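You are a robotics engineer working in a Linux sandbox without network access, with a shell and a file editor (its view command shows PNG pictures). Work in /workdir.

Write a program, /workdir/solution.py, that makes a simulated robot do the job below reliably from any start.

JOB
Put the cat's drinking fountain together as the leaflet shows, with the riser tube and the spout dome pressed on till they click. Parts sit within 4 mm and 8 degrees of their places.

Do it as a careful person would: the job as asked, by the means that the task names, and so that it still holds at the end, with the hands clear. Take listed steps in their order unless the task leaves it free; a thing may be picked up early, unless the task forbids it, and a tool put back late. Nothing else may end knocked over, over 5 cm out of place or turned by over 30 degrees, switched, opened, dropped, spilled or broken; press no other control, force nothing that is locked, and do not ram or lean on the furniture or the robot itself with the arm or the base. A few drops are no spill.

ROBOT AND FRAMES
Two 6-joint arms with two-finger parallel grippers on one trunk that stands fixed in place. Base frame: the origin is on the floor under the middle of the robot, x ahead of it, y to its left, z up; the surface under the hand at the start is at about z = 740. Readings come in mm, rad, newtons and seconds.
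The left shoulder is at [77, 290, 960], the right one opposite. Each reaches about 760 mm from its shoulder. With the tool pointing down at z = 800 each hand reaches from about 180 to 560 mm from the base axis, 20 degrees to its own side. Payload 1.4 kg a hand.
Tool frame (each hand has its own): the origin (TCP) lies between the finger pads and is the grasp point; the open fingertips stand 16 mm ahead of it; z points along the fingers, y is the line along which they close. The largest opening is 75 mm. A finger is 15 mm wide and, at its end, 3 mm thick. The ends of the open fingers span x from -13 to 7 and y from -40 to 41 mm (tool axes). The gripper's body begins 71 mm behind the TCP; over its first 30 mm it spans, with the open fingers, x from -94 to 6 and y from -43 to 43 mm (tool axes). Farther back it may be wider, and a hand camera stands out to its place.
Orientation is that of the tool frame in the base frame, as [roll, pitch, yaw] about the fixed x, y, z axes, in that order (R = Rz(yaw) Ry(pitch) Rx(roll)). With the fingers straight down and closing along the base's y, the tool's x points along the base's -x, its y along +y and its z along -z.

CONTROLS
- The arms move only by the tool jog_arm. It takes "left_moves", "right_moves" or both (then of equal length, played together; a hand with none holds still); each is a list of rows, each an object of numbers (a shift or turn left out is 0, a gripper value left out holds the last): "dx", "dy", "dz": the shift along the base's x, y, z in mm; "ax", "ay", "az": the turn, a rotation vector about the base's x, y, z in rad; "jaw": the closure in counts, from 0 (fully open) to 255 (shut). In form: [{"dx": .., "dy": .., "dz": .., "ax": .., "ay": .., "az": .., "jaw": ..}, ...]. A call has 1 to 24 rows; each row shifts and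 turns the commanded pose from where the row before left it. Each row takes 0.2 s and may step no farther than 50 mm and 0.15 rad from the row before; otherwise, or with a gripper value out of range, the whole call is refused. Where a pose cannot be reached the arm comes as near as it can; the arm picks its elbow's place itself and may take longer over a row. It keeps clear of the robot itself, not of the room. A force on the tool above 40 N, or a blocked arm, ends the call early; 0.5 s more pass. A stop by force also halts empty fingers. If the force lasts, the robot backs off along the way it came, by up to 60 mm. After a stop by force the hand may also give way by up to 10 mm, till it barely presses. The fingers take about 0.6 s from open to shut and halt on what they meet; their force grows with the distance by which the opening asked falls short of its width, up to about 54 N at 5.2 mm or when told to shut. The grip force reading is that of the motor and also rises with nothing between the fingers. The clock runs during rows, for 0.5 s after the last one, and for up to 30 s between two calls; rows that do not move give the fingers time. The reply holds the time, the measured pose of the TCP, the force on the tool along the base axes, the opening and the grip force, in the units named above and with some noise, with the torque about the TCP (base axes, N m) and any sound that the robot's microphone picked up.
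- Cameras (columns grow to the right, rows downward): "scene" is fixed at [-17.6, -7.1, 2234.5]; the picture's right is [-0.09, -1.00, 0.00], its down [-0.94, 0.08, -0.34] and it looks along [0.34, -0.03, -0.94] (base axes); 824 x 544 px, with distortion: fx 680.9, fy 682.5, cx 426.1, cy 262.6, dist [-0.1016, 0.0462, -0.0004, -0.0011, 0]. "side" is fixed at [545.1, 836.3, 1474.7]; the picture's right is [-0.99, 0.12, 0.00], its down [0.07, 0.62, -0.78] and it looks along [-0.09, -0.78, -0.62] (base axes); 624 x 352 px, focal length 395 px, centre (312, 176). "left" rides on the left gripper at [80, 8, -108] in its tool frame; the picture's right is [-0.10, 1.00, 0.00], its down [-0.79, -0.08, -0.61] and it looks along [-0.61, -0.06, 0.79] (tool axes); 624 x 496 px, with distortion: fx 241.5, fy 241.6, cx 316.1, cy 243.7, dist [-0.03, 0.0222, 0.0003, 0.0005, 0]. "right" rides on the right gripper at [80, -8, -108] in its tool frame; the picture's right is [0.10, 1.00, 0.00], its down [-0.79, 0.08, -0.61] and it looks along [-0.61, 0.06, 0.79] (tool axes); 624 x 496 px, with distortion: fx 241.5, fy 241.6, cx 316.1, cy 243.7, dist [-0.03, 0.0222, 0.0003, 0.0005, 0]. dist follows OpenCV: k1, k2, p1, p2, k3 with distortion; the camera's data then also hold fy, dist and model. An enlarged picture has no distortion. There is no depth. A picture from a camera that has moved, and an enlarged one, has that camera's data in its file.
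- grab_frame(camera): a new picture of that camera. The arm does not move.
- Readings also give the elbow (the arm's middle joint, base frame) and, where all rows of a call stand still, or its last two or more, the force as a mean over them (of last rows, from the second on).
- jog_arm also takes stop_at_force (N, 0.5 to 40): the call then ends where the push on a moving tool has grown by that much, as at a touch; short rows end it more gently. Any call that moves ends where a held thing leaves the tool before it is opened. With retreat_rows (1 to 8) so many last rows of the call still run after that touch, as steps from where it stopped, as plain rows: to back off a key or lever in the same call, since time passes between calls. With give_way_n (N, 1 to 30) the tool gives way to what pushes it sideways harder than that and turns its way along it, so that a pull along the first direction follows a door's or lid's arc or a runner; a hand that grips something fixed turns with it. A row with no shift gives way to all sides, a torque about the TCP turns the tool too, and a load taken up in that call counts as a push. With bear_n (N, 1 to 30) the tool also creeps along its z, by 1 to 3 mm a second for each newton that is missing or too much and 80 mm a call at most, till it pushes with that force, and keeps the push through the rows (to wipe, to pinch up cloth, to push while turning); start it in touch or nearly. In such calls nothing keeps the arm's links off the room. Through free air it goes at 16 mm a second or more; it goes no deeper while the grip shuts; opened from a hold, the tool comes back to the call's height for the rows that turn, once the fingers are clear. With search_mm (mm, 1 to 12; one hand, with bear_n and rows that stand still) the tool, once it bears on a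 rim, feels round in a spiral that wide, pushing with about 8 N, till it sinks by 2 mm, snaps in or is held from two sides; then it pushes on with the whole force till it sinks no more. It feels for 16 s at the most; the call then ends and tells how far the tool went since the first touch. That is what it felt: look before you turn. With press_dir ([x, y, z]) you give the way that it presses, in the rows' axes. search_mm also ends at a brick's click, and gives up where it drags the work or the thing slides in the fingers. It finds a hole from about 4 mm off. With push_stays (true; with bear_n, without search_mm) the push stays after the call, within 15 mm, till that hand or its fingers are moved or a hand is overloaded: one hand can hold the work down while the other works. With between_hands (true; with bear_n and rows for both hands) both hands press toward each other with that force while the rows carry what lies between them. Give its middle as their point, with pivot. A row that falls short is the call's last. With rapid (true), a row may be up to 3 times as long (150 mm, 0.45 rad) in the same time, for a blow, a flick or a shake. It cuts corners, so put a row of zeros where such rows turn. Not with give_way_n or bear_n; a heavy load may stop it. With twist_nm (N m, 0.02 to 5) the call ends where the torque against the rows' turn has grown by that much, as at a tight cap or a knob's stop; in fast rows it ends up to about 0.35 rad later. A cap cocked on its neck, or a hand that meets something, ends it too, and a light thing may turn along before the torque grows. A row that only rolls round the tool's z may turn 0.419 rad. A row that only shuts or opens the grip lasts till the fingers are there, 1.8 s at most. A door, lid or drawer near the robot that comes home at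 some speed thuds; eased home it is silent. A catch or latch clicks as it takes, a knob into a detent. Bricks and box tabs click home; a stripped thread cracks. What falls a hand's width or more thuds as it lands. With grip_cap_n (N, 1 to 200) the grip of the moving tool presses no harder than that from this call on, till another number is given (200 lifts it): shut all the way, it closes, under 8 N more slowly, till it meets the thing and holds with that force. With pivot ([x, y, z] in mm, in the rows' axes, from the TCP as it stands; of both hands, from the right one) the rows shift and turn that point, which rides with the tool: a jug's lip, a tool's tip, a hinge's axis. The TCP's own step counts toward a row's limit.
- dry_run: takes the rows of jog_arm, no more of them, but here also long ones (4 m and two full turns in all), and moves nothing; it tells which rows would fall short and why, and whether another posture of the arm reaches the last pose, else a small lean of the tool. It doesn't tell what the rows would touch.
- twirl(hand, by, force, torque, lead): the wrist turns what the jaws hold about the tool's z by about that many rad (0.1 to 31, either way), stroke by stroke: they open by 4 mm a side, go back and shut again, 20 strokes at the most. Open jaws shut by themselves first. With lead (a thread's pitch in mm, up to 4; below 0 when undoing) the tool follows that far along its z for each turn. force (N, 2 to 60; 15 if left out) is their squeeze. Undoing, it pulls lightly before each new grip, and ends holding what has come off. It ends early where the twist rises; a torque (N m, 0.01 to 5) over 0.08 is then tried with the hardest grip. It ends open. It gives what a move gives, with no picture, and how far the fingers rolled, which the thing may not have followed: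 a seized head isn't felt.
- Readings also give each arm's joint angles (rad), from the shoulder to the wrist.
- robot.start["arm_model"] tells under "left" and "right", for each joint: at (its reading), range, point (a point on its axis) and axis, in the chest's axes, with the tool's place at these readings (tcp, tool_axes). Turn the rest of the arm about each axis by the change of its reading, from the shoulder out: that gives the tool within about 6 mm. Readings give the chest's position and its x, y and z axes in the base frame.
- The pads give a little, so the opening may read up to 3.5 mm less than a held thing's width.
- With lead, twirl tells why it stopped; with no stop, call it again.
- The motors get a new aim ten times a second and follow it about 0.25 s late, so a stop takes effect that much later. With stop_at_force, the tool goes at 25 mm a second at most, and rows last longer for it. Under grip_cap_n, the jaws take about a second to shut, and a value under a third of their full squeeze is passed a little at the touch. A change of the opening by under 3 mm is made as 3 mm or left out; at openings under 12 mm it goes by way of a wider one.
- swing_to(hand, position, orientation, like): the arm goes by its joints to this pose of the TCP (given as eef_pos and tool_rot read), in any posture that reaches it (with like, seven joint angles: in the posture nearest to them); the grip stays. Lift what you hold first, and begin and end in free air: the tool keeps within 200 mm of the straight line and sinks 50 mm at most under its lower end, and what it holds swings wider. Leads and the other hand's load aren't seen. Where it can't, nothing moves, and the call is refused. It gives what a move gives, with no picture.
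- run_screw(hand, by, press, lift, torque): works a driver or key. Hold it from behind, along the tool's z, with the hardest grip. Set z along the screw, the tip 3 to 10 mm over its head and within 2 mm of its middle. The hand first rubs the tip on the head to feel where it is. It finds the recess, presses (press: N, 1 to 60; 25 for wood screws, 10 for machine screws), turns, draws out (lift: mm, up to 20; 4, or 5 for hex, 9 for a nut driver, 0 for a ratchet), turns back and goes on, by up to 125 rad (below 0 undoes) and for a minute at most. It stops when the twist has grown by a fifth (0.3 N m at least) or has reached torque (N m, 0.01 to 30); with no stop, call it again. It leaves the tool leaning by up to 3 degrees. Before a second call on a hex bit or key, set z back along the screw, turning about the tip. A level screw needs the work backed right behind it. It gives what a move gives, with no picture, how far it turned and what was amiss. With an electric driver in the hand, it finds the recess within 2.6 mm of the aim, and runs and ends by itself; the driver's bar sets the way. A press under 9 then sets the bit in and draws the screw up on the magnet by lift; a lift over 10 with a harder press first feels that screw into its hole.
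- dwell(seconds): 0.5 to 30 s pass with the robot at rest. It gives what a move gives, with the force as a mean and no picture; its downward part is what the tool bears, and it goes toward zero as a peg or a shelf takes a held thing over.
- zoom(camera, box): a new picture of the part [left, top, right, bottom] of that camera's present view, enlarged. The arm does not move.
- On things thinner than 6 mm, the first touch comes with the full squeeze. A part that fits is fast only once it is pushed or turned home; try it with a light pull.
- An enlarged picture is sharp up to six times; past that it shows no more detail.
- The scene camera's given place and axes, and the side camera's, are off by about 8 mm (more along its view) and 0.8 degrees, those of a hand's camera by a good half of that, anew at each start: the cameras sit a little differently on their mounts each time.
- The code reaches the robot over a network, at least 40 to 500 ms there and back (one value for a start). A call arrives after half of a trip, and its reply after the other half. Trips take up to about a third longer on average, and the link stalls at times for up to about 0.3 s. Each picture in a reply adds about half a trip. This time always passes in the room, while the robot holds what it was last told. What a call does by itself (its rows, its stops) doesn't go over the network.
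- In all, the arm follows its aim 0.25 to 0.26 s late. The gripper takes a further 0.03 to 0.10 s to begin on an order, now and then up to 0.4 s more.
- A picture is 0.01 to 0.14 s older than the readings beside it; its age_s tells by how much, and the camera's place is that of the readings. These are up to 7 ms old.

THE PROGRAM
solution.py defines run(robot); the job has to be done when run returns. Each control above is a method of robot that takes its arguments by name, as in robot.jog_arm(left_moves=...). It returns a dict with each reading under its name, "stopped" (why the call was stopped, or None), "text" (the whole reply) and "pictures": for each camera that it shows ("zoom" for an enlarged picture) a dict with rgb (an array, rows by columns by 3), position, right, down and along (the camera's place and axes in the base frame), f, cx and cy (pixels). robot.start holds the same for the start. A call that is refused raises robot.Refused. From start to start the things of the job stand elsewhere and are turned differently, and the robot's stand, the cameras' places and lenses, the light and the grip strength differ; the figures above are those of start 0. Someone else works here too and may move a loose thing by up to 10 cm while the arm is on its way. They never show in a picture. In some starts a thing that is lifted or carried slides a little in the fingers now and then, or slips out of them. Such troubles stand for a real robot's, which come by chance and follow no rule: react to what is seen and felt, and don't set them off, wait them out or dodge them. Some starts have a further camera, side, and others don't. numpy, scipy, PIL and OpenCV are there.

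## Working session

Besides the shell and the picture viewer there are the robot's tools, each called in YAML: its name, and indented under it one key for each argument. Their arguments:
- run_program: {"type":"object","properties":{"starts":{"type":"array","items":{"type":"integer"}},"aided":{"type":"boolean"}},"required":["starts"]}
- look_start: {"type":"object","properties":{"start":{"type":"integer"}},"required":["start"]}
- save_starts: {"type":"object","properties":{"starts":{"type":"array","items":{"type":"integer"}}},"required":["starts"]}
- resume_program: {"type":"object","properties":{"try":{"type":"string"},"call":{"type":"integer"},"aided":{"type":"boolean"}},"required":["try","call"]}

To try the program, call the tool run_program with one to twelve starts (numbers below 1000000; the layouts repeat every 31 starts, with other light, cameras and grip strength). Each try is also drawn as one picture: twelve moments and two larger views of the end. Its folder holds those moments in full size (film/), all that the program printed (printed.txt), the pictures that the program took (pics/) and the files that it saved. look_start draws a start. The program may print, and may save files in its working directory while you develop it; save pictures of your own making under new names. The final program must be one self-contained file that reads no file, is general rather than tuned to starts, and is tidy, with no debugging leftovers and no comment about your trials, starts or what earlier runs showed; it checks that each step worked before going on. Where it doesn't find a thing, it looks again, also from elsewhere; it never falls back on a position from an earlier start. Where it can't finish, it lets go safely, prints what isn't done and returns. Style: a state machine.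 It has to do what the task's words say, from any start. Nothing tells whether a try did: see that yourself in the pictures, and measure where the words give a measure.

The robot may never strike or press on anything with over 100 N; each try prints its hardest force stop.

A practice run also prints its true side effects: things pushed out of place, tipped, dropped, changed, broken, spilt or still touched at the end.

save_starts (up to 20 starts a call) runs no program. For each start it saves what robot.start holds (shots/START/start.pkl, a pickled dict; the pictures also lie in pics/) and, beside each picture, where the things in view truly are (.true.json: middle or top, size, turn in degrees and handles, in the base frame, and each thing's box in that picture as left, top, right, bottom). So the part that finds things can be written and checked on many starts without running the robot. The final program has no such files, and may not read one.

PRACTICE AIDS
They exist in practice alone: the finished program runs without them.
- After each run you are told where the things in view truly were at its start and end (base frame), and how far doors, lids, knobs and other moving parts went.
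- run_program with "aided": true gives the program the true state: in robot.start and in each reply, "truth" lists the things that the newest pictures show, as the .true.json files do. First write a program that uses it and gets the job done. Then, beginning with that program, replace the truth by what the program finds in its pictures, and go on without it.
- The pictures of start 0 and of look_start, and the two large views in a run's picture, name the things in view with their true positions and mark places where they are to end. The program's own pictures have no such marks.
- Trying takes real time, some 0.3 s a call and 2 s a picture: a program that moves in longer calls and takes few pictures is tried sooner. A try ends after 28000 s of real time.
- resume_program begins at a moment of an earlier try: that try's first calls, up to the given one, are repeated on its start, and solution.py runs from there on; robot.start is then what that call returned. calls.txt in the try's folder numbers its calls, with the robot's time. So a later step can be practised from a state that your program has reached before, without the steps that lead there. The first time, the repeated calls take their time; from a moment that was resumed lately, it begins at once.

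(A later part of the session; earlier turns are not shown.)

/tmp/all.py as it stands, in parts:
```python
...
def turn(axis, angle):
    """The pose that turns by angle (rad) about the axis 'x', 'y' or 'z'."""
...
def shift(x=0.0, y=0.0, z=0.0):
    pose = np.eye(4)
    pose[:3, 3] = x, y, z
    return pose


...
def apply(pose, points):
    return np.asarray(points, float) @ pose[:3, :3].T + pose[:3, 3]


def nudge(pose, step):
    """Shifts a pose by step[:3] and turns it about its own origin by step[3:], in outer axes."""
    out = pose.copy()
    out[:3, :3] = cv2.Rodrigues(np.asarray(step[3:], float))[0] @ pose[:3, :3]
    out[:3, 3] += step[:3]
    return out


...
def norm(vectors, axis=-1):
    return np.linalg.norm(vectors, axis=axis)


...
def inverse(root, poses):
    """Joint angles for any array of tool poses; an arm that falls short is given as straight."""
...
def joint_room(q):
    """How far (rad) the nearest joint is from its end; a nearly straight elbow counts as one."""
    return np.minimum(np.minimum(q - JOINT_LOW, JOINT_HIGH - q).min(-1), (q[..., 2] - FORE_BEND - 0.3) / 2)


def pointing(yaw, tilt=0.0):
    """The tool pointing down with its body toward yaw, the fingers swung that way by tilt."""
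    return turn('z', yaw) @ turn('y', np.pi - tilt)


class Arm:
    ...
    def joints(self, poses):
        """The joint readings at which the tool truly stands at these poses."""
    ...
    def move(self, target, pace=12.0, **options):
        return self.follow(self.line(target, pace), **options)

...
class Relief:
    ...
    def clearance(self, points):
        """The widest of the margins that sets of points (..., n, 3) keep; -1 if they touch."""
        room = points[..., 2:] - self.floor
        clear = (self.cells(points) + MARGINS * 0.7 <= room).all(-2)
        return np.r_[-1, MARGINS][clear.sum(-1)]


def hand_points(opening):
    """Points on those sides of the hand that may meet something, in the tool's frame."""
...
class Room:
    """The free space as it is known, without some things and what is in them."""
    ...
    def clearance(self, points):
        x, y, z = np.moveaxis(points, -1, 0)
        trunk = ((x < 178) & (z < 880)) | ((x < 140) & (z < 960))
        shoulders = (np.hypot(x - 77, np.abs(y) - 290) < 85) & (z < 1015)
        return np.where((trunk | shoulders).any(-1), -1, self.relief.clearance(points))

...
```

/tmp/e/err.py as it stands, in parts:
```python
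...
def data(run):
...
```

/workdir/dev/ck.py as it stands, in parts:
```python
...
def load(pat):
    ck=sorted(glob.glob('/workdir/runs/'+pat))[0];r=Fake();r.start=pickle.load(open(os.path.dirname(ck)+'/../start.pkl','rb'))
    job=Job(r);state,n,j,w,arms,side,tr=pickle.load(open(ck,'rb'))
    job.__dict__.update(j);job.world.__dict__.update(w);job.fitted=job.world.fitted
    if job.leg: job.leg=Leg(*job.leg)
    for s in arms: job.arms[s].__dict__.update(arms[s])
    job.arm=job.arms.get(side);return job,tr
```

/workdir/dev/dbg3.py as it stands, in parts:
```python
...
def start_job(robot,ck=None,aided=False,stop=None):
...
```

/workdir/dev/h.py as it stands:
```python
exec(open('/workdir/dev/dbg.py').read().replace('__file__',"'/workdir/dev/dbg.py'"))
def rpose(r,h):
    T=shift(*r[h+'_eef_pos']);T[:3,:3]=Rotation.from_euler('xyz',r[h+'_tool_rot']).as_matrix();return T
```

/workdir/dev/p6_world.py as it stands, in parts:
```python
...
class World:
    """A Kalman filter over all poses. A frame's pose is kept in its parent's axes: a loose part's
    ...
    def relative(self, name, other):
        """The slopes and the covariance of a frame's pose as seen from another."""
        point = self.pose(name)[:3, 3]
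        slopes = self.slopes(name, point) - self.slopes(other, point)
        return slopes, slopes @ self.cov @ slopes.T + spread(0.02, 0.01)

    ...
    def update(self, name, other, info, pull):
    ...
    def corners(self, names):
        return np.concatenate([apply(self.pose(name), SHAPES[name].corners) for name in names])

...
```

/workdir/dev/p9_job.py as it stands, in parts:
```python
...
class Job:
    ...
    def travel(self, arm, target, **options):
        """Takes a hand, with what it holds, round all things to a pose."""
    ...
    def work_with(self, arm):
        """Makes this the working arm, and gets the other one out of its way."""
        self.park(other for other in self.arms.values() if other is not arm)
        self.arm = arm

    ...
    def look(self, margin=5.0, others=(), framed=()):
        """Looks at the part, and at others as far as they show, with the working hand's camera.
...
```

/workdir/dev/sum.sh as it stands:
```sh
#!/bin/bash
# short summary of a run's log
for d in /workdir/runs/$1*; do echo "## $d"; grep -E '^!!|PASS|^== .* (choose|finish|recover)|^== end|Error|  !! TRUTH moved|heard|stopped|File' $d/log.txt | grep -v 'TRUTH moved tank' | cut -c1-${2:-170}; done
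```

View /tmp/m.png

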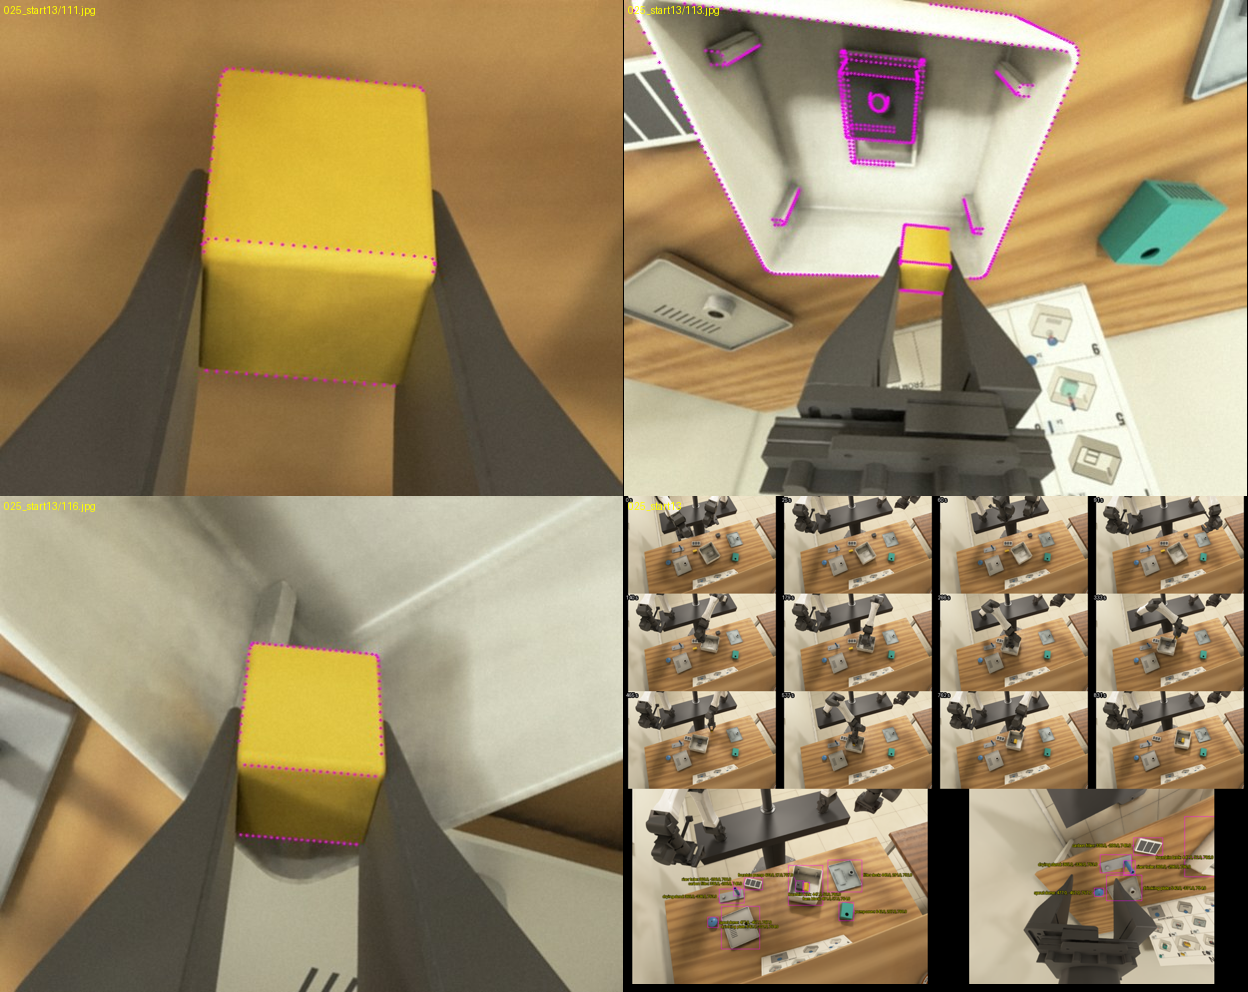

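```bash
cd /workdir && cat > /tmp/e/err2.py <<'E'
exec(open('/tmp/e/err.py').read().split('for run in')[0])
allr=[]
for d in sorted(glob.glob('/workdir/runs/02[345]_*')):
    run=d.split('/')[-1]
    try: D_=data(run)
    except Exception as e: continue
    for side,rows in D_.items():
        if len(rows)<4: continue
        E=np.array([np.kron(np.eye(2),turn('z',-r[1][0])[:3,:3])@r[2] for r in rows]);med=np.median(E,0)
        for r,e in zip(rows,E): allr.append((run,side,r[5],r[4],r[1],e-med,r[3]))
print(len(allr))
allr.sort(key=lambda r:r[4][2])
for r in allr[:14]: print(r[0],r[1][0],r[2],r[3],r[4],r[5][:3].round(1),deg(r[5][3:]).round(1),r[6])
print()
allr.sort(key=lambda r:-r[4][3])
for r in allr[:14]: print(r[0],r[1][0],r[2],r[3],r[4],r[5][:3].round(1),deg(r[5][3:]).round(1),r[6])
print()
allr.sort(key=lambda r:-norm(r[5][3:]))
for r in allr[:14]: print(r[0],r[1][0],r[2],r[3],r[4],r[5][:3].round(1),deg(r[5][3:]).round(1),r[6])
E
OMP_NUM_THREADS=1 python /tmp/e/err2.py; python - <<'E'
import pickle
s=pickle.load(open('/workdir/runs/025_start13/start.pkl','rb'))
print(s['arm_model']['right'])
E
```

```text
314
025_start13 r 113 carry [0.6  1.27 0.33 1.56 0.13 1.17] [22.1  0.3 21.3] [ 0.2 -5.7  0.4] 0.0
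025_start19 l 120 line_up [-0.65  1.24  0.39  1.51 -0.11 -0.57] [ 1.4 -0.2 -1.3] [-0.1 -0.1 -0.4] 0.0
025_start19 l 152 carry [-0.58  1.35  0.43  1.41  0.06 -0.51] [7.6 1.2 0.7] [ 0.6 -0.5  0. ] 0.0
025_start0 l 213 choose [-0.45  1.34  0.44  1.32 -0.12  1.08] [-2.1  6.6  1.2] [-0.1  0.1 -0. ] 0.0
025_start19 l 126 fit [-0.64  1.23  0.57  1.28 -0.09 -0.57] [ 0.5 -2.2 -1.8] [ 0.   0.  -0.4] 0.0
025_start13 r 123 carry [0.64 1.09 0.58 1.53 0.24 1.2 ] [ 3.1  2.8 -5. ] [ 0.   0.6 -0. ] 0.0
025_start19 l 98 fit [-0.64  1.07  0.65  1.45  0.04 -0.64] [ 1.6  0.5 -2.3] [ 0.3 -0.2 -0.1] 0.6
025_start15 l 334 fit [-1.02  1.17  0.65  1.06 -0.86 -1.19] [-5.5  5.3  4.1] [ 0.7  1.5 -0.2] 0.0
025_start19 l 108 accept [-0.64  1.03  0.69  1.41  0.04 -0.62] [ 1.2 -0.6 -1.7] [ 0.1 -0.3 -0.3] 0.0
025_start0 l 143 carry [-0.33  0.95  0.7   1.37  0.23  1.21] [0.5 4.6 1.5] [-0.  -0.1 -0.2] 0.0
025_start15 r 83 carry [ 0.33  1.22  0.78  0.31 -0.27 -0.36] [ 2.5 -6.9 -9.2] [1.1 1.4 2.8] 0.6
025_start18 r 94 accept [0.78 0.99 0.78 1.52 0.43 1.83] [ 0.   3.4 -5.4] [-0.5 -0.7 -0.2] 0.0
025_start18 l 61 carry [-0.44  0.99  0.86  1.26  0.06 -1.96] [-1.2 -7.  -2.6] [ 0.3  0.1 -0.4] 2.4
025_start0 l 172 line_up [-0.31  0.94  0.86  1.23  0.2   1.22] [0.9 2.6 0.4] [-0.2 -0.1  0.2] 0.0

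025_start13 r 113 carry [0.6  1.27 0.33 1.56 0.13 1.17] [22.1  0.3 21.3] [ 0.2 -5.7  0.4] 0.0
025_start13 r 123 carry [0.64 1.09 0.58 1.53 0.24 1.2 ] [ 3.1  2.8 -5. ] [ 0.   0.6 -0. ] 0.0
025_start18 r 94 accept [0.78 0.99 0.78 1.52 0.43 1.83] [ 0.   3.4 -5.4] [-0.5 -0.7 -0.2] 0.0
025_start19 l 120 line_up [-0.65  1.24  0.39  1.51 -0.11 -0.57] [ 1.4 -0.2 -1.3] [-0.1 -0.1 -0.4] 0.0
025_start19 l 98 fit [-0.64  1.07  0.65  1.45  0.04 -0.64] [ 1.6  0.5 -2.3] [ 0.3 -0.2 -0.1] 0.6
025_start18 r 84 fit [0.78 0.93 0.89 1.44 0.42 1.82] [-0.4  4.7 -4.5] [-0.4 -0.3 -0.1] 0.6
025_start19 l 152 carry [-0.58  1.35  0.43  1.41  0.06 -0.51] [7.6 1.2 0.7] [ 0.6 -0.5  0. ] 0.0
025_start19 l 108 accept [-0.64  1.03  0.69  1.41  0.04 -0.62] [ 1.2 -0.6 -1.7] [ 0.1 -0.3 -0.3] 0.0
025_start0 l 143 carry [-0.33  0.95  0.7   1.37  0.23  1.21] [0.5 4.6 1.5] [-0.  -0.1 -0.2] 0.0
025_start18 l 212 fit [-0.59  0.83  0.92  1.36  0.06 -1.66] [-4.6 -5.5 -3. ] [-0.4 -0.  -0. ] 0.7
025_start15 r 399 fit [ 0.54  0.77  1.06  1.35  0.26 -1.1 ] [ 2.2 -2.3  3.4] [-0.1  0.9 -0.4] 0.7
025_start0 l 213 choose [-0.45  1.34  0.44  1.32 -0.12  1.08] [-2.1  6.6  1.2] [-0.1  0.1 -0. ] 0.0
025_start15 r 424 accept [ 0.54  0.82  1.08  1.31  0.27 -1.12] [ 0.  -1.5  0.4] [-0.2 -0.5 -0.4] 0.0
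025_start6 l 189 fit [-0.73  0.75  1.05  1.31 -0.21 -1.56] [-1.7 -0.7 -1.6] [-0.1  0.2  0.1] 0.7

025_start18 l 33 inspect [-0.23  0.12  1.39  0.81 -0.02 -0.01] [ 5.9 -6.  -8.3] [ 5.2 -4.9 -1.7] 0.0
025_start13 r 116 carry [0.18 0.76 1.39 1.14 0.1  1.53] [22.1  0.3 21.3] [ 0.2 -5.7  0.4] 0.0
025_start13 r 113 carry [0.6  1.27 0.33 1.56 0.13 1.17] [22.1  0.3 21.3] [ 0.2 -5.7  0.4] 0.0
024_start13 r 94 inspect [-0.16  0.22  1.97  0.32  0.01  0.  ] [-1.4  2.4 -4.3] [ 0.9  4.1 -2.1] 0.0
025_start15 r 83 carry [ 0.33  1.22  0.78  0.31 -0.27 -0.36] [ 2.5 -6.9 -9.2] [1.1 1.4 2.8] 0.6
024_start19 l 71 inspect [-0.32  0.28  1.89  0.34 -0.02 -0.01] [ 1.6 -2.7 -1.8] [-1.9  1.3 -1.3] 0.0
024_start11 r 74 inspect [0.33 0.28 1.91 0.34 0.02 0.01] [-0.4 -0.1 -2. ] [1.5 2.1 0.5] 0.0
025_start6 l 45 inspect [ 0.01  0.11  2.22  0.61 -1.04 -1.34] [ 1.3 -7.3 -0.3] [-0.9  2.   1.3] 0.0
024_start4 l 36 inspect [ 0.04  0.21  2.03  0.43 -0.76 -0.94] [ 0.9 -5.3 -2.7] [-0.2 -2.2 -1.3] 0.0
025_start4 l 33 inspect [ 0.04  0.21  2.03  0.43 -0.76 -0.94] [ 2.4 -7.4 -2.1] [-0.7 -1.8 -1.6] 0.0
025_start15 r 51 choose [ 0.38  0.75  1.18  0.54  0.02 -0.07] [ 4.9  0.1 -0.9] [0.2 2.1 1.2] 0.0
025_start13 r 277 carry [1.06 0.75 1.64 0.57 0.78 1.26] [ 0.2  6.6 -0.4] [-1.2  1.9 -0.6] 0.0
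025_start15 r 32 inspect [0.41 0.32 1.63 0.78 0.01 0.02] [ 6.8 -4.6 -1.7] [0.9 0.3 1.9] 0.0
025_start15 l 331 carry [ 0.23  0.4   2.39 -0.36  0.41  0.49] [-0.8  4.4  3.4] [-0.   0.9 -1.7] 0.0
{'at': [0.27855, 0.22689, 0.0, 1.58109, 1.3528, 1.56102, 0.27663], 'range': [[-2.58309, 3.01942], [-1.53589, 2.05949], [0.0, 0.0], [0.03491, 3.05433], [-1.53589, 1.53589], [0.03491, 3.10669], [-2.05949, 2.05949]], 'point': [[60.0, -300.0, -40.9], [79.2, -294.5, 0.0], [79.2, -294.5, 0.0], [136.3, -278.1, 257.2], [378.8, -208.8, 258.0], [415.4, -198.3, 183.2], [376.7, -209.0, 148.7]], 'axis': [[0.0, 0.0, 1.0], [-0.275, 0.9614, 0.0], [0.0, 0.0, 0.0], [-0.275, 0.9614, 0.0], [-0.275, 0.9614, 0.0], [-0.9613, -0.275, 0.0191], [-0.0211, 0.0042, -0.9998]], 'slides': [False, False, False, False, False, False, False], 'tcp': [330.0, -208.6, 18.7], 'tool_axes': [[-0.9998, -0.0019, 0.0211], [-0.0018, 1.0, 0.0042], [-0.0211, 0.0042, -0.9998]]}
```

```bash
cd /workdir; dev/sum.sh 025_start15 200 | head -70; dev/sum.sh 025_start18 200 | head -60;  dev/sum.sh 025_start6 200
```

```text
## /workdir/runs/025_start15
== #51 t=91 real=206 choose tank true c=[506.0, -109.0, 782.0] yaw=-164.0 tilt=0 z=[740.0, 825.0] | est [ 503.4 -108.9  740.8] yaw -163.8 lean 0.2
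== #68 t=128 real=284 choose tank true c=[454.0, -126.0, 782.0] yaw=-165.0 tilt=0 z=[740.0, 825.0] | est [ 451.8 -126.6  740. ] yaw -165.3 lean 0.0
!! setback the fingers met something
== #73 t=144 real=309 recover pump true c=[680.0, -61.0, 763.0] yaw=-146.0 tilt=0 z=[740.0, 786.0] | est [678.  -62.7 740.1] yaw -146.0 lean 0.1
== #74 t=148 real=312 choose pump true c=[680.0, -61.0, 763.0] yaw=-146.0 tilt=0 z=[740.0, 786.0] | est [678.  -62.7 740.1] yaw -146.0 lean 0.1
  !! TRUTH moved pump [680.0, -61.0, 763.0] -146.0 -> [682.0, -62.0, 765.0] -138.0 #81
  !! TRUTH moved pump [377.0, 2.0, 765.0] -164.0 -> [381.0, 5.0, 764.0] -164.0 #88
  PASS pump 8.2 True height -2.2 -> -1.0 [ 0.2  0.0 -1.2  0.5  0.3 -0.2] ([744.0, 790.0], 0)
== #114 t=223 real=432 choose pump true c=[461.0, -154.0, 767.0] yaw=-165.0 tilt=0 z=[744.0, 790.0] | est [ 456.4 -154.4  743.9] yaw -165.4 lean 0.2
!! setback not where expected: foam
== #133 t=262 real=499 recover foam 
  #135 right {} F [0.8, -0.6, 0.3] op 74.8 0.1 | heard: thud
== #139 t=276 real=524 choose foam true c=[450.0, -273.0, 755.0] yaw=-150.0 tilt=0 z=[740.0, 770.0] | est [ 442.4 -272.7  739.8] yaw 30.0 lean 0.1
  PASS foam 34 True height 22.9 -> 23.8 [ 0.6  4.1 23.7 -0.3  0.1  0.1] ([769.0, 800.0], 2)
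  PASS foam 8.2 True height -1.8 -> -0.2 [-1.0 -1.3 -1.1 -1.6  1.3 -0.1] ([744.0, 776.0], 4)
  #172 right {} F [-2.9, -1.9, 0.4] op 63.7 0.0 | heard: thud
  !! TRUTH moved pump [461.0, -154.0, 767.0] -165.0 -> [466.0, -153.0, 767.0] -163.0 #179
  !! TRUTH moved foam [453.0, -120.0, 759.0] -165.0 -> [448.0, -123.0, 763.0] -162.0 #179
  #179 right {} F [-0.1, 0.2, 0.4] op 23.8 58.1 | stops so far: 1, the hardest at 40 N stopped in row 5 (right hand): the force on the tool passed its limit at 40 N (the readings are from after the st
!! setback stopped in row 5 (right hand): the force on the tool passed its limit at 40 N (the readings are from after the stop); the commanded pose is now the measured one
== #179 t=360 real=648 recover foam true c=[448.0, -123.0, 763.0] yaw=-162.0 tilt=1 z=[748.0, 779.0] | est [ 444.9 -119.5  742.8] yaw 12.9 lean 1.7
  !! TRUTH moved foam [449.0, -122.0, 763.0] -162.0 -> [454.0, -121.0, 759.0] -164.0 #181
== #182 t=365 real=653 choose foam true c=[457.0, -121.0, 759.0] yaw=-164.0 tilt=0 z=[744.0, 774.0] | est [ 444.9 -119.5  742.8] yaw 12.9 lean 1.7
== #186 t=376 real=664 choose foam true c=[457.0, -121.0, 759.0] yaw=-164.0 tilt=0 z=[744.0, 774.0] | est [ 447.6 -120.5  744. ] yaw 14.1 lean 0.5
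  PASS cover 34 True height 24.2 -> 25.2 [ 2.7 -1.0 25.0 -0.0 -0.2 -0.1] ([769.0, 810.0], 0)
  PASS cover 8.2 True height -2.9 -> 0.5 [ 0.2 -0.1 -0.1 -0.6  0.4 -0.3] ([744.0, 785.0], 1)
== #233 t=461 real=784 choose cover true c=[462.0, -140.0, 764.0] yaw=-164.0 tilt=0 z=[744.0, 784.0] | est [ 451.1 -139.9  744.1] yaw -164.7 lean 0.3
  PASS riser 12 True height -1.1 -> 1.0 [ 0.5 -0.7  0.9 -0.1  0.3  0.2] ([780.0, 865.0], 0)
  #256 right {} F [-1.2, 0.6, 16.7] op 14.6 57.8 | heard: snap stops so far: 1, the hardest at 40 N
== #261 t=511 real=869 choose riser true c=[468.0, -161.0, 821.0] yaw=-131.0 tilt=0 z=[778.0, 863.0] | est [ 456.3 -159.3  778.3] yaw -58.8 lean 0.2
  !! TRUTH moved deck [457.0, 77.0, 755.0] 106.0 -> [460.0, 73.0, 752.0] 106.0 #275
  PASS deck 69 True height 55.1 -> 59.2 [ 0.5  0.9 57.8 -0.5  0.6  0.2] ([851.0, 878.0], 1)
  PASS deck 31 False height 29.8 -> 30.5 [ 4.5  0.3 29.2  0.0 -0.8 -0.0] ([822.0, 849.0], 1)
  PASS deck 31 False height 30.6 -> 30.8 [ 6.3  1.4 28.7  0.4 -1.4 -0.4] ([821.0, 850.0], 2)
  PASS deck 31 True height 21.2 -> 22.6 [ 1.2 -0.9 22.3  0.1 -0.2 -0.2] ([816.0, 842.0], 0)
== #319 t=619 real=1033 choose deck true c=[458.0, -127.0, 806.0] yaw=-164.0 tilt=0 z=[794.0, 818.0] | est [ 446.  -125.9  794. ] yaw -164.0 lean 0.2
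!! setback not where expected: tank
== #336 t=657 real=1081 recover filter true c=[449.0, -126.0, 817.0] yaw=17.0 tilt=8 z=[803.0, 831.0] | est [ 447.1 -113.2  820.7] yaw -162.9 lean 5.1
== #344 t=673 real=1116 choose filter true c=[243.0, 391.0, 1000.0] yaw=32.0 tilt=47 z=[961.0, 1038.0] | est [225.9 377.4 995. ] yaw -151.7 lean 47.2
  !! TRUTH moved filter [409.0, 33.0, 751.0] -88.0 -> [416.0, 30.0, 749.0] -88.0 #349
  PASS filter 5.3 True height -2.6 -> -0.8 [-0.7  1.8 -0.9  0.0 -0.1 -0.0] ([797.0, 815.0], 0)
== #375 t=737 real=1204 choose filter true c=[450.0, -98.0, 806.0] yaw=-164.0 tilt=0 z=[797.0, 815.0] | est [ 437.2 -101.1  797.5] yaw 14.3 lean 0.2
!! setback the fingers met something
== #381 t=753 real=1220 recover plate true c=[582.0, -426.0, 754.0] yaw=-19.0 tilt=0 z=[740.0, 767.0] | est [ 567.7 -427.7  739.7] yaw -19.1 lean 0.2
== #385 t=765 real=1231 choose plate true c=[582.0, -426.0, 754.0] yaw=-19.0 tilt=0 z=[740.0, 767.0] | est [ 567.9 -427.4  739.7] yaw -19.1 lean 0.2
  PASS plate 44 True height 29.3 -> 33.7 [-1.3 -0.5 31.8  0.4 -1.1 -0.1] ([841.0, 874.0], 2)
  PASS plate 6 False height 6.1 -> 6.1 [ 1.4  0.1  5.6 -0.1 -0.2  0.2] ([819.0, 848.0], 1)
  PASS plate 6 False height 6.7 -> 6.4 [-0.5 -0.4  5.8 -0.2 -0.2 -0.3] ([819.0, 847.0], 0)
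  PASS plate 6 True height 4.5 -> 1.9 [ 0.8 -0.2  1.6 -0.1  0.2  0.1] ([819.0, 846.0], 0)
== #424 t=841 real=1375 choose plate true c=[458.0, -126.0, 833.0] yaw=-163.0 tilt=0 z=[819.0, 846.0] | est [ 453.4 -126.6  820.2] yaw -164.2 lean 0.2
  !! TRUTH moved dome [411.0, -466.0, 757.0] -58.0 -> [403.0, -560.0, 757.0] -58.0 #425
!! setback not where expected: dome
== #426 t=848 real=1384 recover dome 
== #432 t=861 real=1402 choose dome true c=[403.0, -560.0, 757.0] yaw=-58.0 tilt=0 z=[740.0, 774.0] | est [ 383.  -562.8  746. ] yaw 0.0 lean 0.4
  PASS dome 15 True height 2.0 -> 4.1 [ 0.2  0.0  3.8 -0.4  0.4  0.4] ([851.0, 886.0], 1)
  #456 right {} F [0.5, 0.4, 18.3] op 48.3 57.7 | heard: snap stops so far: 1, the hardest at 40 N
== #461 t=910 real=1488 choose dome true c=[467.0, -161.0, 866.0] yaw=-102.0 tilt=0 z=[849.0, 883.0] | est [ 459.2 -163.9  849. ] yaw -44.5 lean 0.2
== #461 t=910 real=1488 finish dome 
== end #462 t=916 real=1492 ['pump', 'foam', 'cover', 'riser', 'deck', 'filter', 'plate', 'dome']
## /workdir/runs/025_start18
== #52 t=91 real=203 choose tank true c=[418.0, 46.0, 782.0] yaw=-6.0 tilt=0 z=[740.0, 825.0] | est [413.1  45.7 740.7] yaw -5.7 lean 0.1
== #70 t=130 real=280 choose tank true c=[403.0, 25.0, 782.0] yaw=-150.0 tilt=0 z=[740.0, 825.0] | est [398.   25.9 740. ] yaw -149.7 lean 0.1
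  PASS pump 8.2 True height 0.1 -> -0.1 [ 0.3 -1.0 -0.3 -0.5 -0.4  0.4] ([744.0, 791.0], 2)
== #94 t=184 real=357 choose pump true c=[417.0, 1.0, 767.0] yaw=-150.0 tilt=0 z=[744.0, 790.0] | est [412.7   1.8 743.7] yaw -149.4 lean 0.3
  PASS foam 34 True height 21.1 -> 21.9 [-2.9  4.2 21.8  0.1  0.3  0.1] ([767.0, 798.0], 1)
  !! TRUTH moved foam [401.0, 32.0, 766.0] -150.0 -> [401.0, 30.0, 760.0] -150.0 #118
  PASS foam 8.2 True height -4.7 -> -0.2 [ 1.0 -1.3 -0.5 -0.9 -0.1 -0.4] ([745.0, 776.0], 3)
== #124 t=238 real=447 choose foam true c=[401.0, 29.0, 759.0] yaw=-150.0 tilt=0 z=[744.0, 774.0] | est [396.7  31.8 743.7] yaw 30.3 lean 0.3
  PASS cover 34 True height 22.7 -> 23.0 [-0.3  0.0 23.0  0.1  0.0 -0.0] ([767.0, 808.0], 0)
  PASS cover 8.2 True height -2.2 -> 0.2 [ 0.6 -0.7 -0.2 -0.5  0.4  0.1] ([744.0, 785.0], 1)
== #151 t=278 real=523 choose cover true c=[411.0, 12.0, 764.0] yaw=-150.0 tilt=0 z=[744.0, 784.0] | est [405.7  14.8 743.7] yaw -149.8 lean 0.1
  #162 right {} F [-0.7, 0.2, 0.0] op 0.0 38.4 | stopped in row 6 (right hand): the held thing left the tool; the commanded pose is now the measured one
!! setback stopped in row 6 (right hand): the held thing left the tool; the commanded pose is now the measured one
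== #162 t=300 real=548 recover riser true c=[278.0, -241.0, 791.0] yaw=-109.0 tilt=1 z=[748.0, 833.0] | est [ 300.4 -223.2  818.6] yaw -19.0 lean 7.1
== #171 t=310 real=565 choose riser true c=[279.0, -242.0, 790.0] yaw=-109.0 tilt=0 z=[748.0, 833.0] | est [ 276.3 -239.8  747.5] yaw 0.0 lean 0.1
  PASS riser 12 True height 0.3 -> 1.7 [ 1.5  0.7  1.5 -0.8 -0.4  0.5] ([781.0, 866.0], 1)
  #195 right {} F [-1.4, -1.7, 16.6] op 14.9 55.4 | heard: snap
== #200 t=354 real=629 choose riser true c=[421.0, -7.0, 821.0] yaw=-138.0 tilt=0 z=[778.0, 863.0] | est [419.   -2.9 777.7] yaw -28.7 lean 0.3
  PASS deck 69 False height 70.2 -> 70.5 [ 3.3 -4.4 68.2 -1.5 -1.0 -0.0] ([861.0, 890.0], 2)
  PASS deck 69 True height 58.0 -> 57.6 [ 1.3 -1.4 57.2  0.1 -0.1 -0.2] ([851.0, 877.0], 0)
  PASS deck 31 True height 22.2 -> 23.0 [ 1.1 -0.1 22.8 -0.0 -0.1  0.1] ([816.0, 841.0], 0)
== #236 t=414 real=723 choose deck true c=[404.0, 24.0, 806.0] yaw=-150.0 tilt=0 z=[794.0, 818.0] | est [400.9  29.1 794. ] yaw -149.6 lean 0.1
  PASS filter 5.3 True height -1.8 -> -0.2 [ 1.2 -0.7 -0.6 -0.2 -0.5 -0.1] ([797.0, 816.0], 0)
== #259 t=455 real=776 choose filter true c=[390.0, 48.0, 806.0] yaw=30.0 tilt=0 z=[797.0, 815.0] | est [386.1  52.6 796.7] yaw -149.8 lean 0.0
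  PASS plate 44 False height 46.4 -> 46.3 [ 2.7 -3.3 43.3 -0.4 -1.5  0.3] ([853.0, 886.0], 2)
  PASS plate 44 True height 32.5 -> 32.0 [-0.3 -1.4 30.7  0.1  0.7  0.1] ([848.0, 878.0], 1)
  PASS plate 6 True height 0.4 -> 1.1 [-0.4 -0.9  0.5  0.3 -0.1 -0.1] ([819.0, 847.0], 0)
== #298 t=530 real=885 choose plate true c=[403.0, 23.0, 833.0] yaw=-150.0 tilt=0 z=[819.0, 846.0] | est [400.7  28.3 819. ] yaw -149.9 lean 0.2
  #310 right {} F [0.5, -1.0, -0.3] op 2.2 0.0 | heard: thud stopped in row 24 (right hand): the held thing left the tool; the commanded pose is now the measured one
!! setback stopped in row 24 (right hand): the held thing left the tool; the commanded pose is now the measured one
== #310 t=562 real=922 recover dome true c=[331.0, -75.0, 767.0] yaw=-39.0 tilt=97 z=[730.0, 803.0] | est [ 298.1 -151.   858. ] yaw 169.5 lean 11.2
  !! TRUTH moved dome [331.0, -75.0, 767.0] -39.0 -> [323.0, -63.0, 765.0] -46.0 #311
== #350 t=650 real=1031 choose dome 
== #389 t=738 real=1137 choose dome 
== #427 t=827 real=1242 choose dome 
== #466 t=919 real=1360 choose dome 
== #466 t=919 real=1360 finish dome 
== end #467 t=922 real=1363 ['pump', 'foam', 'cover', 'riser', 'deck', 'filter', 'plate']
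## /workdir/runs/025_start6
== #50 t=82 real=187 choose tank true c=[408.0, 69.0, 782.0] yaw=176.0 tilt=0 z=[740.0, 825.0] | est [406.3  70.3 740.4] yaw 176.5 lean 0.0
== #67 t=116 real=260 choose tank true c=[427.0, 23.0, 782.0] yaw=135.0 tilt=0 z=[740.0, 825.0] | est [424.9  24.8 740.2] yaw 135.0 lean 0.1
  PASS pump 8.2 True height -2.0 -> -0.7 [ 0.4  0.1 -1.1  0.0 -0.8 -0.0] ([744.0, 791.0], 1)
== #89 t=155 real=326 choose pump true c=[407.0, 3.0, 767.0] yaw=135.0 tilt=0 z=[744.0, 790.0] | est [404.5   4.  744.2] yaw 134.9 lean 0.8
  !! TRUTH moved foam [416.0, 215.0, 755.0] -98.0 -> [419.0, 213.0, 758.0] -98.0 #96
  PASS foam 34 True height 22.7 -> 23.2 [ 1.6  3.1 23.1 -0.2  0.2  0.3] ([768.0, 798.0], 0)
  PASS foam 8.2 True height 0.3 -> 0.1 [-2.6  2.4 -0.3  0.1  1.1 -0.2] ([744.0, 775.0], 1)
== #118 t=203 real=410 choose foam true c=[431.0, 27.0, 759.0] yaw=135.0 tilt=0 z=[744.0, 774.0] | est [426.9  28.1 744. ] yaw -45.4 lean 0.2
  PASS cover 34 True height 22.4 -> 22.8 [-1.1 -0.1 22.7 -0.1 -0.0 -0.3] ([767.0, 808.0], 0)
  PASS cover 8.2 True height -0.5 -> -0.7 [-0.2  0.3 -0.8  0.1  0.1  0.0] ([744.0, 784.0], 0)
== #147 t=249 real=489 choose cover true c=[416.0, 13.0, 764.0] yaw=135.0 tilt=0 z=[744.0, 784.0] | est [410.6  14.6 744. ] yaw 134.8 lean 0.2
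  PASS riser 12 True height -0.2 -> 4.5 [ 1.4 -0.3  4.4  0.3 -0.4 -0.6] ([784.0, 869.0], 1)
  #172 right {} F [1.2, 0.2, 16.1] op 14.7 52.1 | heard: snap
== #177 t=300 real=568 choose riser true c=[402.0, -3.0, 821.0] yaw=-140.0 tilt=0 z=[778.0, 863.0] | est [396.6   0.8 778.1] yaw -30.4 lean 0.5
  PASS deck 69 True height 55.8 -> 55.0 [-1.1  1.1 53.5 -0.0  0.8  0.3] ([846.0, 873.0], 1)
  PASS deck 31 True height 20.7 -> 21.0 [-1.1 -0.6 20.9 -0.0  0.1 -0.1] ([815.0, 839.0], 0)
== #206 t=345 real=638 choose deck true c=[426.0, 22.0, 806.0] yaw=135.0 tilt=0 z=[794.0, 818.0] | est [420.5  24.9 794.1] yaw 134.8 lean 0.2
  PASS filter 5.3 True height -2.5 -> -0.5 [ 1.3  1.0 -0.8 -0.4 -0.0  0.4] ([797.0, 815.0], 0)
== #228 t=379 real=688 choose filter true c=[448.0, 44.0, 806.0] yaw=135.0 tilt=0 z=[797.0, 815.0] | est [442.   46.8 796.9] yaw 135.2 lean 0.1
  PASS plate 44 True height 31.7 -> 28.5 [-1.7  0.8 26.6 -1.0  0.6  0.3] ([845.0, 875.0], 1)
  PASS plate 6 True height -0.9 -> -0.4 [ 1.2  0.1 -1.0 -0.1  0.3  0.0] ([819.0, 846.0], 0)
== #257 t=422 real=751 choose plate true c=[428.0, 22.0, 833.0] yaw=135.0 tilt=0 z=[819.0, 846.0] | est [421.1  25.4 819. ] yaw 134.8 lean 0.2
  PASS dome 15 True height 2.8 -> 7.1 [ 0.6  0.7  6.5  0.7 -0.6 -0.3] ([855.0, 890.0], 0)
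  #283 right {} F [-0.4, -0.4, 19.3] op 48.4 52.6 | heard: snap
== #288 t=472 real=832 choose dome true c=[402.0, -2.0, 866.0] yaw=102.0 tilt=0 z=[849.0, 883.0] | est [395.8   1.6 848.7] yaw 15.4 lean 0.1
== #288 t=472 real=832 finish dome 
== end #289 t=477 real=835 ['pump', 'foam', 'cover', 'riser', 'deck', 'filter', 'plate', 'dome']
```

```bash
cd /workdir; F='see [a-z]* \(deck\|filter\|stand\|plate\|dome\|riser\|cover\)'; awk '/^== #68 .*plan/,/^== #74/' runs/025_start15/log.txt | cut -c1-190; echo; awk '/PASS foam 8.2 True/,/^== #182/' runs/025_start15/log.txt | grep -v "$F" | cut -c1-190; echo; awk '/^== #319 .*plan/,/^== #336/' runs/025_start15/log.txt | cut -c1-190 | tail -32;  awk '/^== #375 .*plan/,/^== #381/' runs/025_start15/log.txt | cut -c1-190
```

```text
== #68 t=128 real=284 plan pump 
== #68 t=128 real=288 approach pump 
  #70 see right deck m=0.68 sh=0.70 d=[22.8  4.3 -0.6 -1.2 -2.4 -3.1] sd=[7.9 7.1 8.0 1.6 1.6 1.5] 0.9s
  VOTE pump [0.68 0.25 0.35 0.44] sh 1.00
  #70 see right pump m=0.68 sh=1.00 d=[-0.2  1.1  0.5 -0.1 -0.1 -0.1] sd=[1.1 1.2 1.4 0.4 0.4 0.4] 2.5s
  #71 move r [ 8.3  1.8 -7.0 -1.2 -3.6 -3.3] -> [ 0.3  3.2  1.8  0.2 -0.2 -0.0] F [ 1.9  0.2 -0.7] calls 1 
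== #71 t=142 real=305 take pump true c=[680.0, -61.0, 763.0] yaw=-146.0 tilt=0 z=[740.0, 786.0] | est [678.1 -62.6 740.1] yaw -146.0 lean 0.0
  #72 see right pump m=0.66 sh=1.00 d=[-2.6  3.5  2.2 -0.2  0.0 -0.2] sd=[1.6 2.6 1.7 0.6 0.6 0.6] 0.2s
  #73 move r [ -3.0   6.9 -37.7   0.0  -0.3  -0.2] -> [-5.2 -0.7 -9.0  0.0  1.1  0.5] F [ 1.6 -0.4  0. ] calls 1 
!! setback the fingers met something
== #73 t=144 real=309 recover pump true c=[680.0, -61.0, 763.0] yaw=-146.0 tilt=0 z=[740.0, 786.0] | est [678.  -62.7 740.1] yaw -146.0 lean 0.1
  #74 move r [ 0.0  0.0 98.0  0.0  0.0  0.0] -> [ -3.0   3.1 -11.7   0.0   1.2   0.3] F [-3.9 -0.1 -0.6] calls 1 
== #74 t=148 real=312 survey pump 

  PASS foam 8.2 True height -1.8 -> -0.2 [-1.0 -1.3 -1.1 -1.6  1.3 -0.1] ([744.0, 776.0], 4)
== #166 t=332 real=614 settle foam 
  #167 move r [ 0.3  0.4 -4.7  1.6 -1.3  0.1] -> [ 0.1  1.7 -4.5  0.8 -0.3 -0.0] F [2.3 0.4 2.4] calls 1 
== #167 t=334 real=617 release foam true c=[451.0, -120.0, 759.0] yaw=-165.0 tilt=3 z=[744.0, 775.0] | est [ 444.4 -122.   743.1] yaw 14.9 lean 0.8
  #170 move r [  0.0   0.0 102.4   0.0   0.0   0.0] -> [-0.5 -0.0  2.7  0.2 -0.3 -0.2] F [-0.2 -0.8 -0.9] calls 1 
== #170 t=340 real=623 check foam 
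  #171 see right tank m=0.75 sh=0.77 d=[-1.9 -0.8  0.5 -0.0  0.2  0.2] sd=[3.3 4.0 2.7 0.8 0.8 0.9] 0.2s
  #171 see right pump m=0.47 sh=0.58 d=[-0.1 -0.0 -0.1 -0.1 -0.0  0.0] sd=[0.3 0.3 0.3 0.4 0.4 0.3] 0.0s
  #171 see right foam m=0.53 sh=0.84 d=[ 1.0  1.2  2.3 11.8  6.5 -2.6] sd=[1.3 1.4 1.3 1.7 2.1 2.2] 0.8s
== #171 t=340 real=626 plan foam 
== #171 t=340 real=626 approach foam 
  #172 right {} F [-2.9, -1.9, 0.4] op 63.7 0.0 | heard: thud
  #174 see right tank m=0.67 sh=0.56 d=[ 8.4  1.4 -3.6  0.2 -1.8 -0.1] sd=[5.2 6.2 4.7 1.5 1.5 1.5] 0.4s
  #174 see right pump m=0.35 sh=0.61 d=[-0.1 -0.2  0.0 -0.0 -0.2 -0.1] sd=[0.3 0.3 0.3 0.4 0.4 0.4] 0.1s
  #174 see right foam m=0.79 sh=0.52 d=[ 0.2  5.0 -3.1 -3.1 -6.7  0.6] sd=[0.7 0.8 1.5 1.1 1.6 1.2] 0.4s
  #175 move r [  0.7   5.5 -34.7  -3.0  -8.7   0.3] -> [-0.5  0.9  1.0  0.6 -0.2 -0.0] F [ 1.1 -0.1 -1. ] calls 1 
== #175 t=355 real=642 take foam true c=[453.0, -120.0, 759.0] yaw=-165.0 tilt=0 z=[744.0, 774.0] | est [ 444.2 -116.8  742.5] yaw 13.5 lean 7.7
  #176 see right foam m=0.64 sh=0.65 d=[ 2.4 -0.5  5.0 -6.7 -1.6 -0.9] sd=[2.6 4.0 2.7 4.9 1.6 1.5] 0.2s
  #177 move r [  0.1   3.2 -23.5  -6.1  -1.8  -0.8] -> [-0.9  0.9 -1.8  0.2  0.0 -0.3] F [-1.1 -0.5  0.6] calls 1 
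  #178 see right foam m=0.67 sh=0.61 d=[ 0.2  0.5 -0.3 -0.1 -0.1 -0.4] sd=[1.5 2.3 1.4 0.7 0.7 0.8] 0.1s
  !! TRUTH moved pump [461.0, -154.0, 767.0] -165.0 -> [466.0, -153.0, 767.0] -163.0 #179
  !! TRUTH moved foam [453.0, -120.0, 759.0] -165.0 -> [448.0, -123.0, 763.0] -162.0 #179
  #179 right {} F [-0.1, 0.2, 0.4] op 23.8 58.1 | stops so far: 1, the hardest at 40 N stopped in row 5 (right hand): the force on the tool passed its limit at 40 N (the readings are from af
!! setback stopped in row 5 (right hand): the force on the tool passed its limit at 40 N (the readings are from after the stop); the commanded pose is now the measured one
== #179 t=360 real=648 recover foam true c=[448.0, -123.0, 763.0] yaw=-162.0 tilt=1 z=[748.0, 779.0] | est [ 444.9 -119.5  742.8] yaw 12.9 lean 1.7
  #180 right {} F [-0.5, 0.0, 0.6] op 23.8 58.0 | stops so far: 1, the hardest at 40 N
  !! TRUTH moved foam [449.0, -122.0, 763.0] -162.0 -> [454.0, -121.0, 759.0] -164.0 #181
  #181 right {} F [0.9, -0.1, -0.2] op 52.9 0.1 | stops so far: 1, the hardest at 40 N
  #182 right {} F [0.6, -0.4, -1.0] op 52.9 0.0 | stops so far: 1, the hardest at 40 N
  #182 move r [  0.0   0.0 119.4   0.0   0.0   0.0] -> [ 1.0  2.4  6.0  0.6 -0.1 -0.1] F [ 0.6 -0.4 -1. ] calls 1 
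== #182 t=365 real=653 survey foam 

  #323 left {} F [0.6, -0.3, 0.8] op 65.6 0.1 | stops so far: 1, the hardest at 40 N
  #324 see left tank m=0.65 sh=0.50 d=[  5.7 -14.0 -12.4   1.2   0.5  -3.1] sd=[13.5  6.4 13.3  1.5  1.5  1.7] 0.3s
  #324 see left riser m=0.78 sh=0.46 d=[11.1 -1.5  0.2 -0.1 -0.3  6.3] sd=[9.6 3.8 1.7 0.8 0.8 5.5] 0.2s
  #324 see left filter m=0.86 sh=1.00 d=[-4.0 -3.6 -1.2 -0.2  0.0  0.6] sd=[4.7 5.3 3.2 0.5 0.7 1.0] 0.1s
  #325 left {} F [0.2, 0.2, 0.7] op 65.6 0.1 | stops so far: 1, the hardest at 40 N
  #325 move l [ -0.6  -7.7 -30.6   1.1  -0.3   1.3] -> [ 0.4 -1.5  1.9 -0.1 -0.2 -0.3] F [0.2 0.2 0.7] calls 1 
== #325 t=639 real=1050 take filter true c=[454.0, 339.0, 749.0] yaw=-23.0 tilt=0 z=[740.0, 758.0] | est [446.5 340.1 739.9] yaw 156.9 lean 0.2
  #326 see left filter m=0.81 sh=1.00 d=[ 0.6 -0.2 -0.6 -0.2  0.4  0.2] sd=[1.6 2.8 1.8 0.6 0.6 0.6] 0.1s
  #327 left {} F [0.5, 0.0, 1.6] op 65.6 0.0 | stops so far: 1, the hardest at 40 N
  #327 move l [  1.3  -1.2 -17.6  -0.3   0.2   0.0] -> [ 1.3 -0.9  0.3  0.3 -0.2 -0.4] F [0.5 0.  1.6] calls 1 
  #328 see left filter m=0.67 sh=1.00 d=[ 0.2 -0.0  0.2 -0.1  0.0 -0.0] sd=[0.7 0.7 1.2 0.3 0.3 0.3] 0.1s
  #329 left {} F [0.4, 0.4, 0.3] op 44.8 57.9 | stops so far: 1, the hardest at 40 N
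  #330 left {} F [-0.2, 0.5, -2.1] op 44.8 58.0 | stops so far: 1, the hardest at 40 N
  #330 move l [ 0.0  0.0 35.0  0.0  0.0  0.0] -> [ 1.8 -0.8  0.8  0.0 -0.3 -0.3] F [-0.2  0.5 -2.1] calls 1 
  #331 see left filter m=0.69 sh=0.92 d=[-0.1 -0.1  0.0 -0.1  0.0  0.0] sd=[1.3 1.1 1.3 1.5 1.5 1.5] 0.2s
== #331 t=645 real=1062 carry filter true c=[452.0, 339.0, 782.0] yaw=-22.0 tilt=0 z=[773.0, 792.0] | est [444.4 340.6 774.2] yaw 157.1 lean 0.3
  #332 left {} F [0.9, -0.7, -0.3] op 44.8 57.8 | stops so far: 1, the hardest at 40 N
  #333 left {} F [0.6, -0.7, -0.3] op 44.8 57.7 | stops so far: 1, the hardest at 40 N
  #334 see left tank m=0.40 sh=0.28 d=[ 0.2 -9.3 -0.4 -0.9  0.4 -1.9] sd=[7.4 7.3 5.1 1.6 1.6 1.7] 0.4s
  #334 see left riser m=0.01 sh=0.63 d=[ 0.3  0.2  0.0 -0.1 -0.0  0.0] sd=[2.1 1.3 0.3 1.1 0.5 1.5] 0.8s
  #334 see left deck m=0.05 sh=0.53 d=[-0.0 -0.4  0.4  0.5 -0.1  0.2] sd=[1.9 1.5 0.7 1.1 0.5 0.7] 0.3s
  #334 see left filter m=0.63 sh=0.92 d=[ 1.1  0.4  0.2 -0.0  0.5  0.3] sd=[1.1 1.0 1.0 1.3 1.2 1.3] 0.2s
== #334 t=654 real=1075 fit filter 
  slants [([1, -1], 1), ([-1, -1], 1)]
  #335 left {} F [1.5, -0.4, 1.2] op 44.8 57.7 | stops so far: 1, the hardest at 40 N
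  #335 move l [  1.3 -12.7 -24.2  -5.8  -4.2  -2.4] -> [-1.4 -1.3 -7.5 -0.1 -0.0 -0.1] F [ 1.5 -0.4  1.2] calls 1 
  #336 see left tank m=0.16 sh=0.42 d=[-15.0   1.3  -1.7   0.2   2.8  -0.3] sd=[4.6 3.6 3.1 1.4 1.0 1.1] 0.3s
  #336 see left riser m=0.08 sh=0.55 d=[ 5.2  7.8 -0.5 -1.2 -0.4  0.3] sd=[4.4 3.6 3.1 1.4 1.0 1.8] 0.1s
  #336 see left deck m=0.07 sh=0.38 d=[ 3.6  0.7  5.2 -0.2 -0.3  0.3] sd=[4.2 3.6 3.1 1.4 1.0 1.1] 0.3s
  #336 see left filter m=0.61 sh=0.92 d=[-0.1 -0.1 -0.2  0.0 -0.4 -0.1] sd=[0.6 0.3 0.3 0.5 0.4 0.5] 0.0s
!! setback not where expected: tank
== #336 t=657 real=1081 recover filter true c=[449.0, -126.0, 817.0] yaw=17.0 tilt=8 z=[803.0, 831.0] | est [ 447.1 -113.2  820.7] yaw -162.9 lean 5.1
== #375 t=737 real=1204 plan plate 
== #375 t=737 real=1204 approach plate 
  #376 right {} F [-3.9, 0.1, -1.4] op 51.8 0.1 | stops so far: 1, the hardest at 40 N
  #377 right {} F [-2.9, 0.9, 0.8] op 51.8 0.0 | stops so far: 1, the hardest at 40 N
  #378 see right stand m=0.54 sh=0.91 d=[ -7.0  13.5 -11.6   0.5  -1.0  -0.3] sd=[6.4 9.7 7.3 1.5 1.6 1.8] 0.6s
  #378 see right plate m=0.87 sh=0.75 d=[ 2.2 -3.9  3.2 -0.2 -0.2 -0.8] sd=[1.7 2.1 2.7 0.7 0.6 0.7] 0.3s
  #379 right {} F [2.1, -0.8, -0.4] op 51.8 0.0 | stops so far: 1, the hardest at 40 N
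  #379 move r [ -5.9   4.2 -30.7  -0.1  -1.9  -0.9] -> [-1.5  2.1 -0.1 -0.0 -0.0 -0.1] F [ 2.1 -0.8 -0.4] calls 1 
== #379 t=751 real=1217 take plate true c=[582.0, -426.0, 754.0] yaw=-19.0 tilt=0 z=[740.0, 767.0] | est [ 567.6 -427.7  739.7] yaw -19.1 lean 0.2
  #380 see right plate m=0.79 sh=0.63 d=[-0.5  0.4  1.0 -0.4 -0.1  0.1] sd=[1.7 1.8 2.0 0.5 0.5 0.5] 0.2s
  #381 right {} F [-1.2, 0.1, 0.1] op 51.8 0.0 | stops so far: 1, the hardest at 40 N
  #381 move r [ -2.3   1.9 -21.5  -0.4  -0.2   0.0] -> [-4.1  2.0 -6.8  0.7  0.3  0.1] F [-1.2  0.1  0.1] calls 1 
!! setback the fingers met something
== #381 t=753 real=1220 recover plate true c=[582.0, -426.0, 754.0] yaw=-19.0 tilt=0 z=[740.0, 767.0] | est [ 567.7 -427.7  739.7] yaw -19.1 lean 0.2
```

```bash
cd /workdir; cat > dev/e2.py <<'E'
def calib(job,count=34):
    w=job.world;rng=np.random.default_rng(1);rows=[];room=Room(w);hand=hand_points(WIDEST)
    for side,arm in job.arms.items():
        job.work_with(arm);n=0
        while n<count:
            mid=w.corners(['tank']).mean(0)+rng.normal(0,25,3)*(1,1,0);dist=rng.uniform(190,330)
            sight=arm.mount[:3,3]+dist*np.array([-np.sin(rad(22)),0,np.cos(rad(22))])
            pose=shift(*mid)@pointing(rng.uniform(-2.2,2.2),rad(rng.uniform(-15,45)))@turn('x',rng.normal(0,.15))@shift(*-sight)
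            if pose[2,3]<TABLE+120 or joint_room(arm.joints(pose))<0.08 or room.clearance(apply(pose,hand))<20: continue
            try: job.travel(arm,pose,jaw=WIDEST)
            except Setback as e: log('skip',e);continue
            for rep in range(2 if n%3==0 else 1):
                if rep: arm.move(nudge(arm.pose,np.r_[rng.normal(0,8,3),rng.normal(0,.06,3)]),8)
                q0=arm.q.copy();lead=inverse(arm.root,arm.aim)-arm.q
                fit=w.look(side,['tank'],['tank'],10)['tank']
                cam=w.pose(side+' camera')
                rows.append(dict(side=side,q=arm.q.copy(),root=arm.root,lead=lead,fit=fit.pose,info=fit.info,match=fit.match,share=fit.share,cam=LAST['cam'],prior=LAST['prior'],cov=LAST['cov'],mount=w.local[side+' camera'],rep=rep,truth=TRUTH['tank']))
                pickle.dump(rows,open('calib.pkl','wb'))
            n+=1
LAST={}
_learn=World.learn
def learn(self,name,camera,fit):
    LAST.update(cam=self.pose(camera),prior=self.pose(name),cov=self.relative(name,camera)[1]);return _learn(self,name,camera,fit)
World.learn=learn
E
cat > solution.py <<'E'
for _f in('h','dbg2','dbg3','e2'): exec(open('/workdir/dev/%s.py'%_f).read())
def run(robot):
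    def stop(job,state):
        if state=='choose': calib(job);return True
    start_job(robot,ck='/workdir/runs/025_start15/ck/0051_choose.pkl',stop=stop)
E
ls runs/025_start15/ck | head -20
```

```text
0000_prepare.pkl
0008_survey.pkl
0028_inspect.pkl
0032_inspect.pkl
0036_inspect.pkl
0040_inspect.pkl
0044_inspect.pkl
0048_inspect.pkl
0051_approach.pkl
0051_choose.pkl
0051_inspect.pkl
0051_plan.pkl
0054_take.pkl
0060_carry.pkl
0061_set_down.pkl
0068_approach.pkl
0068_choose.pkl
0068_plan.pkl
0071_take.pkl
0073_recover.pkl
```

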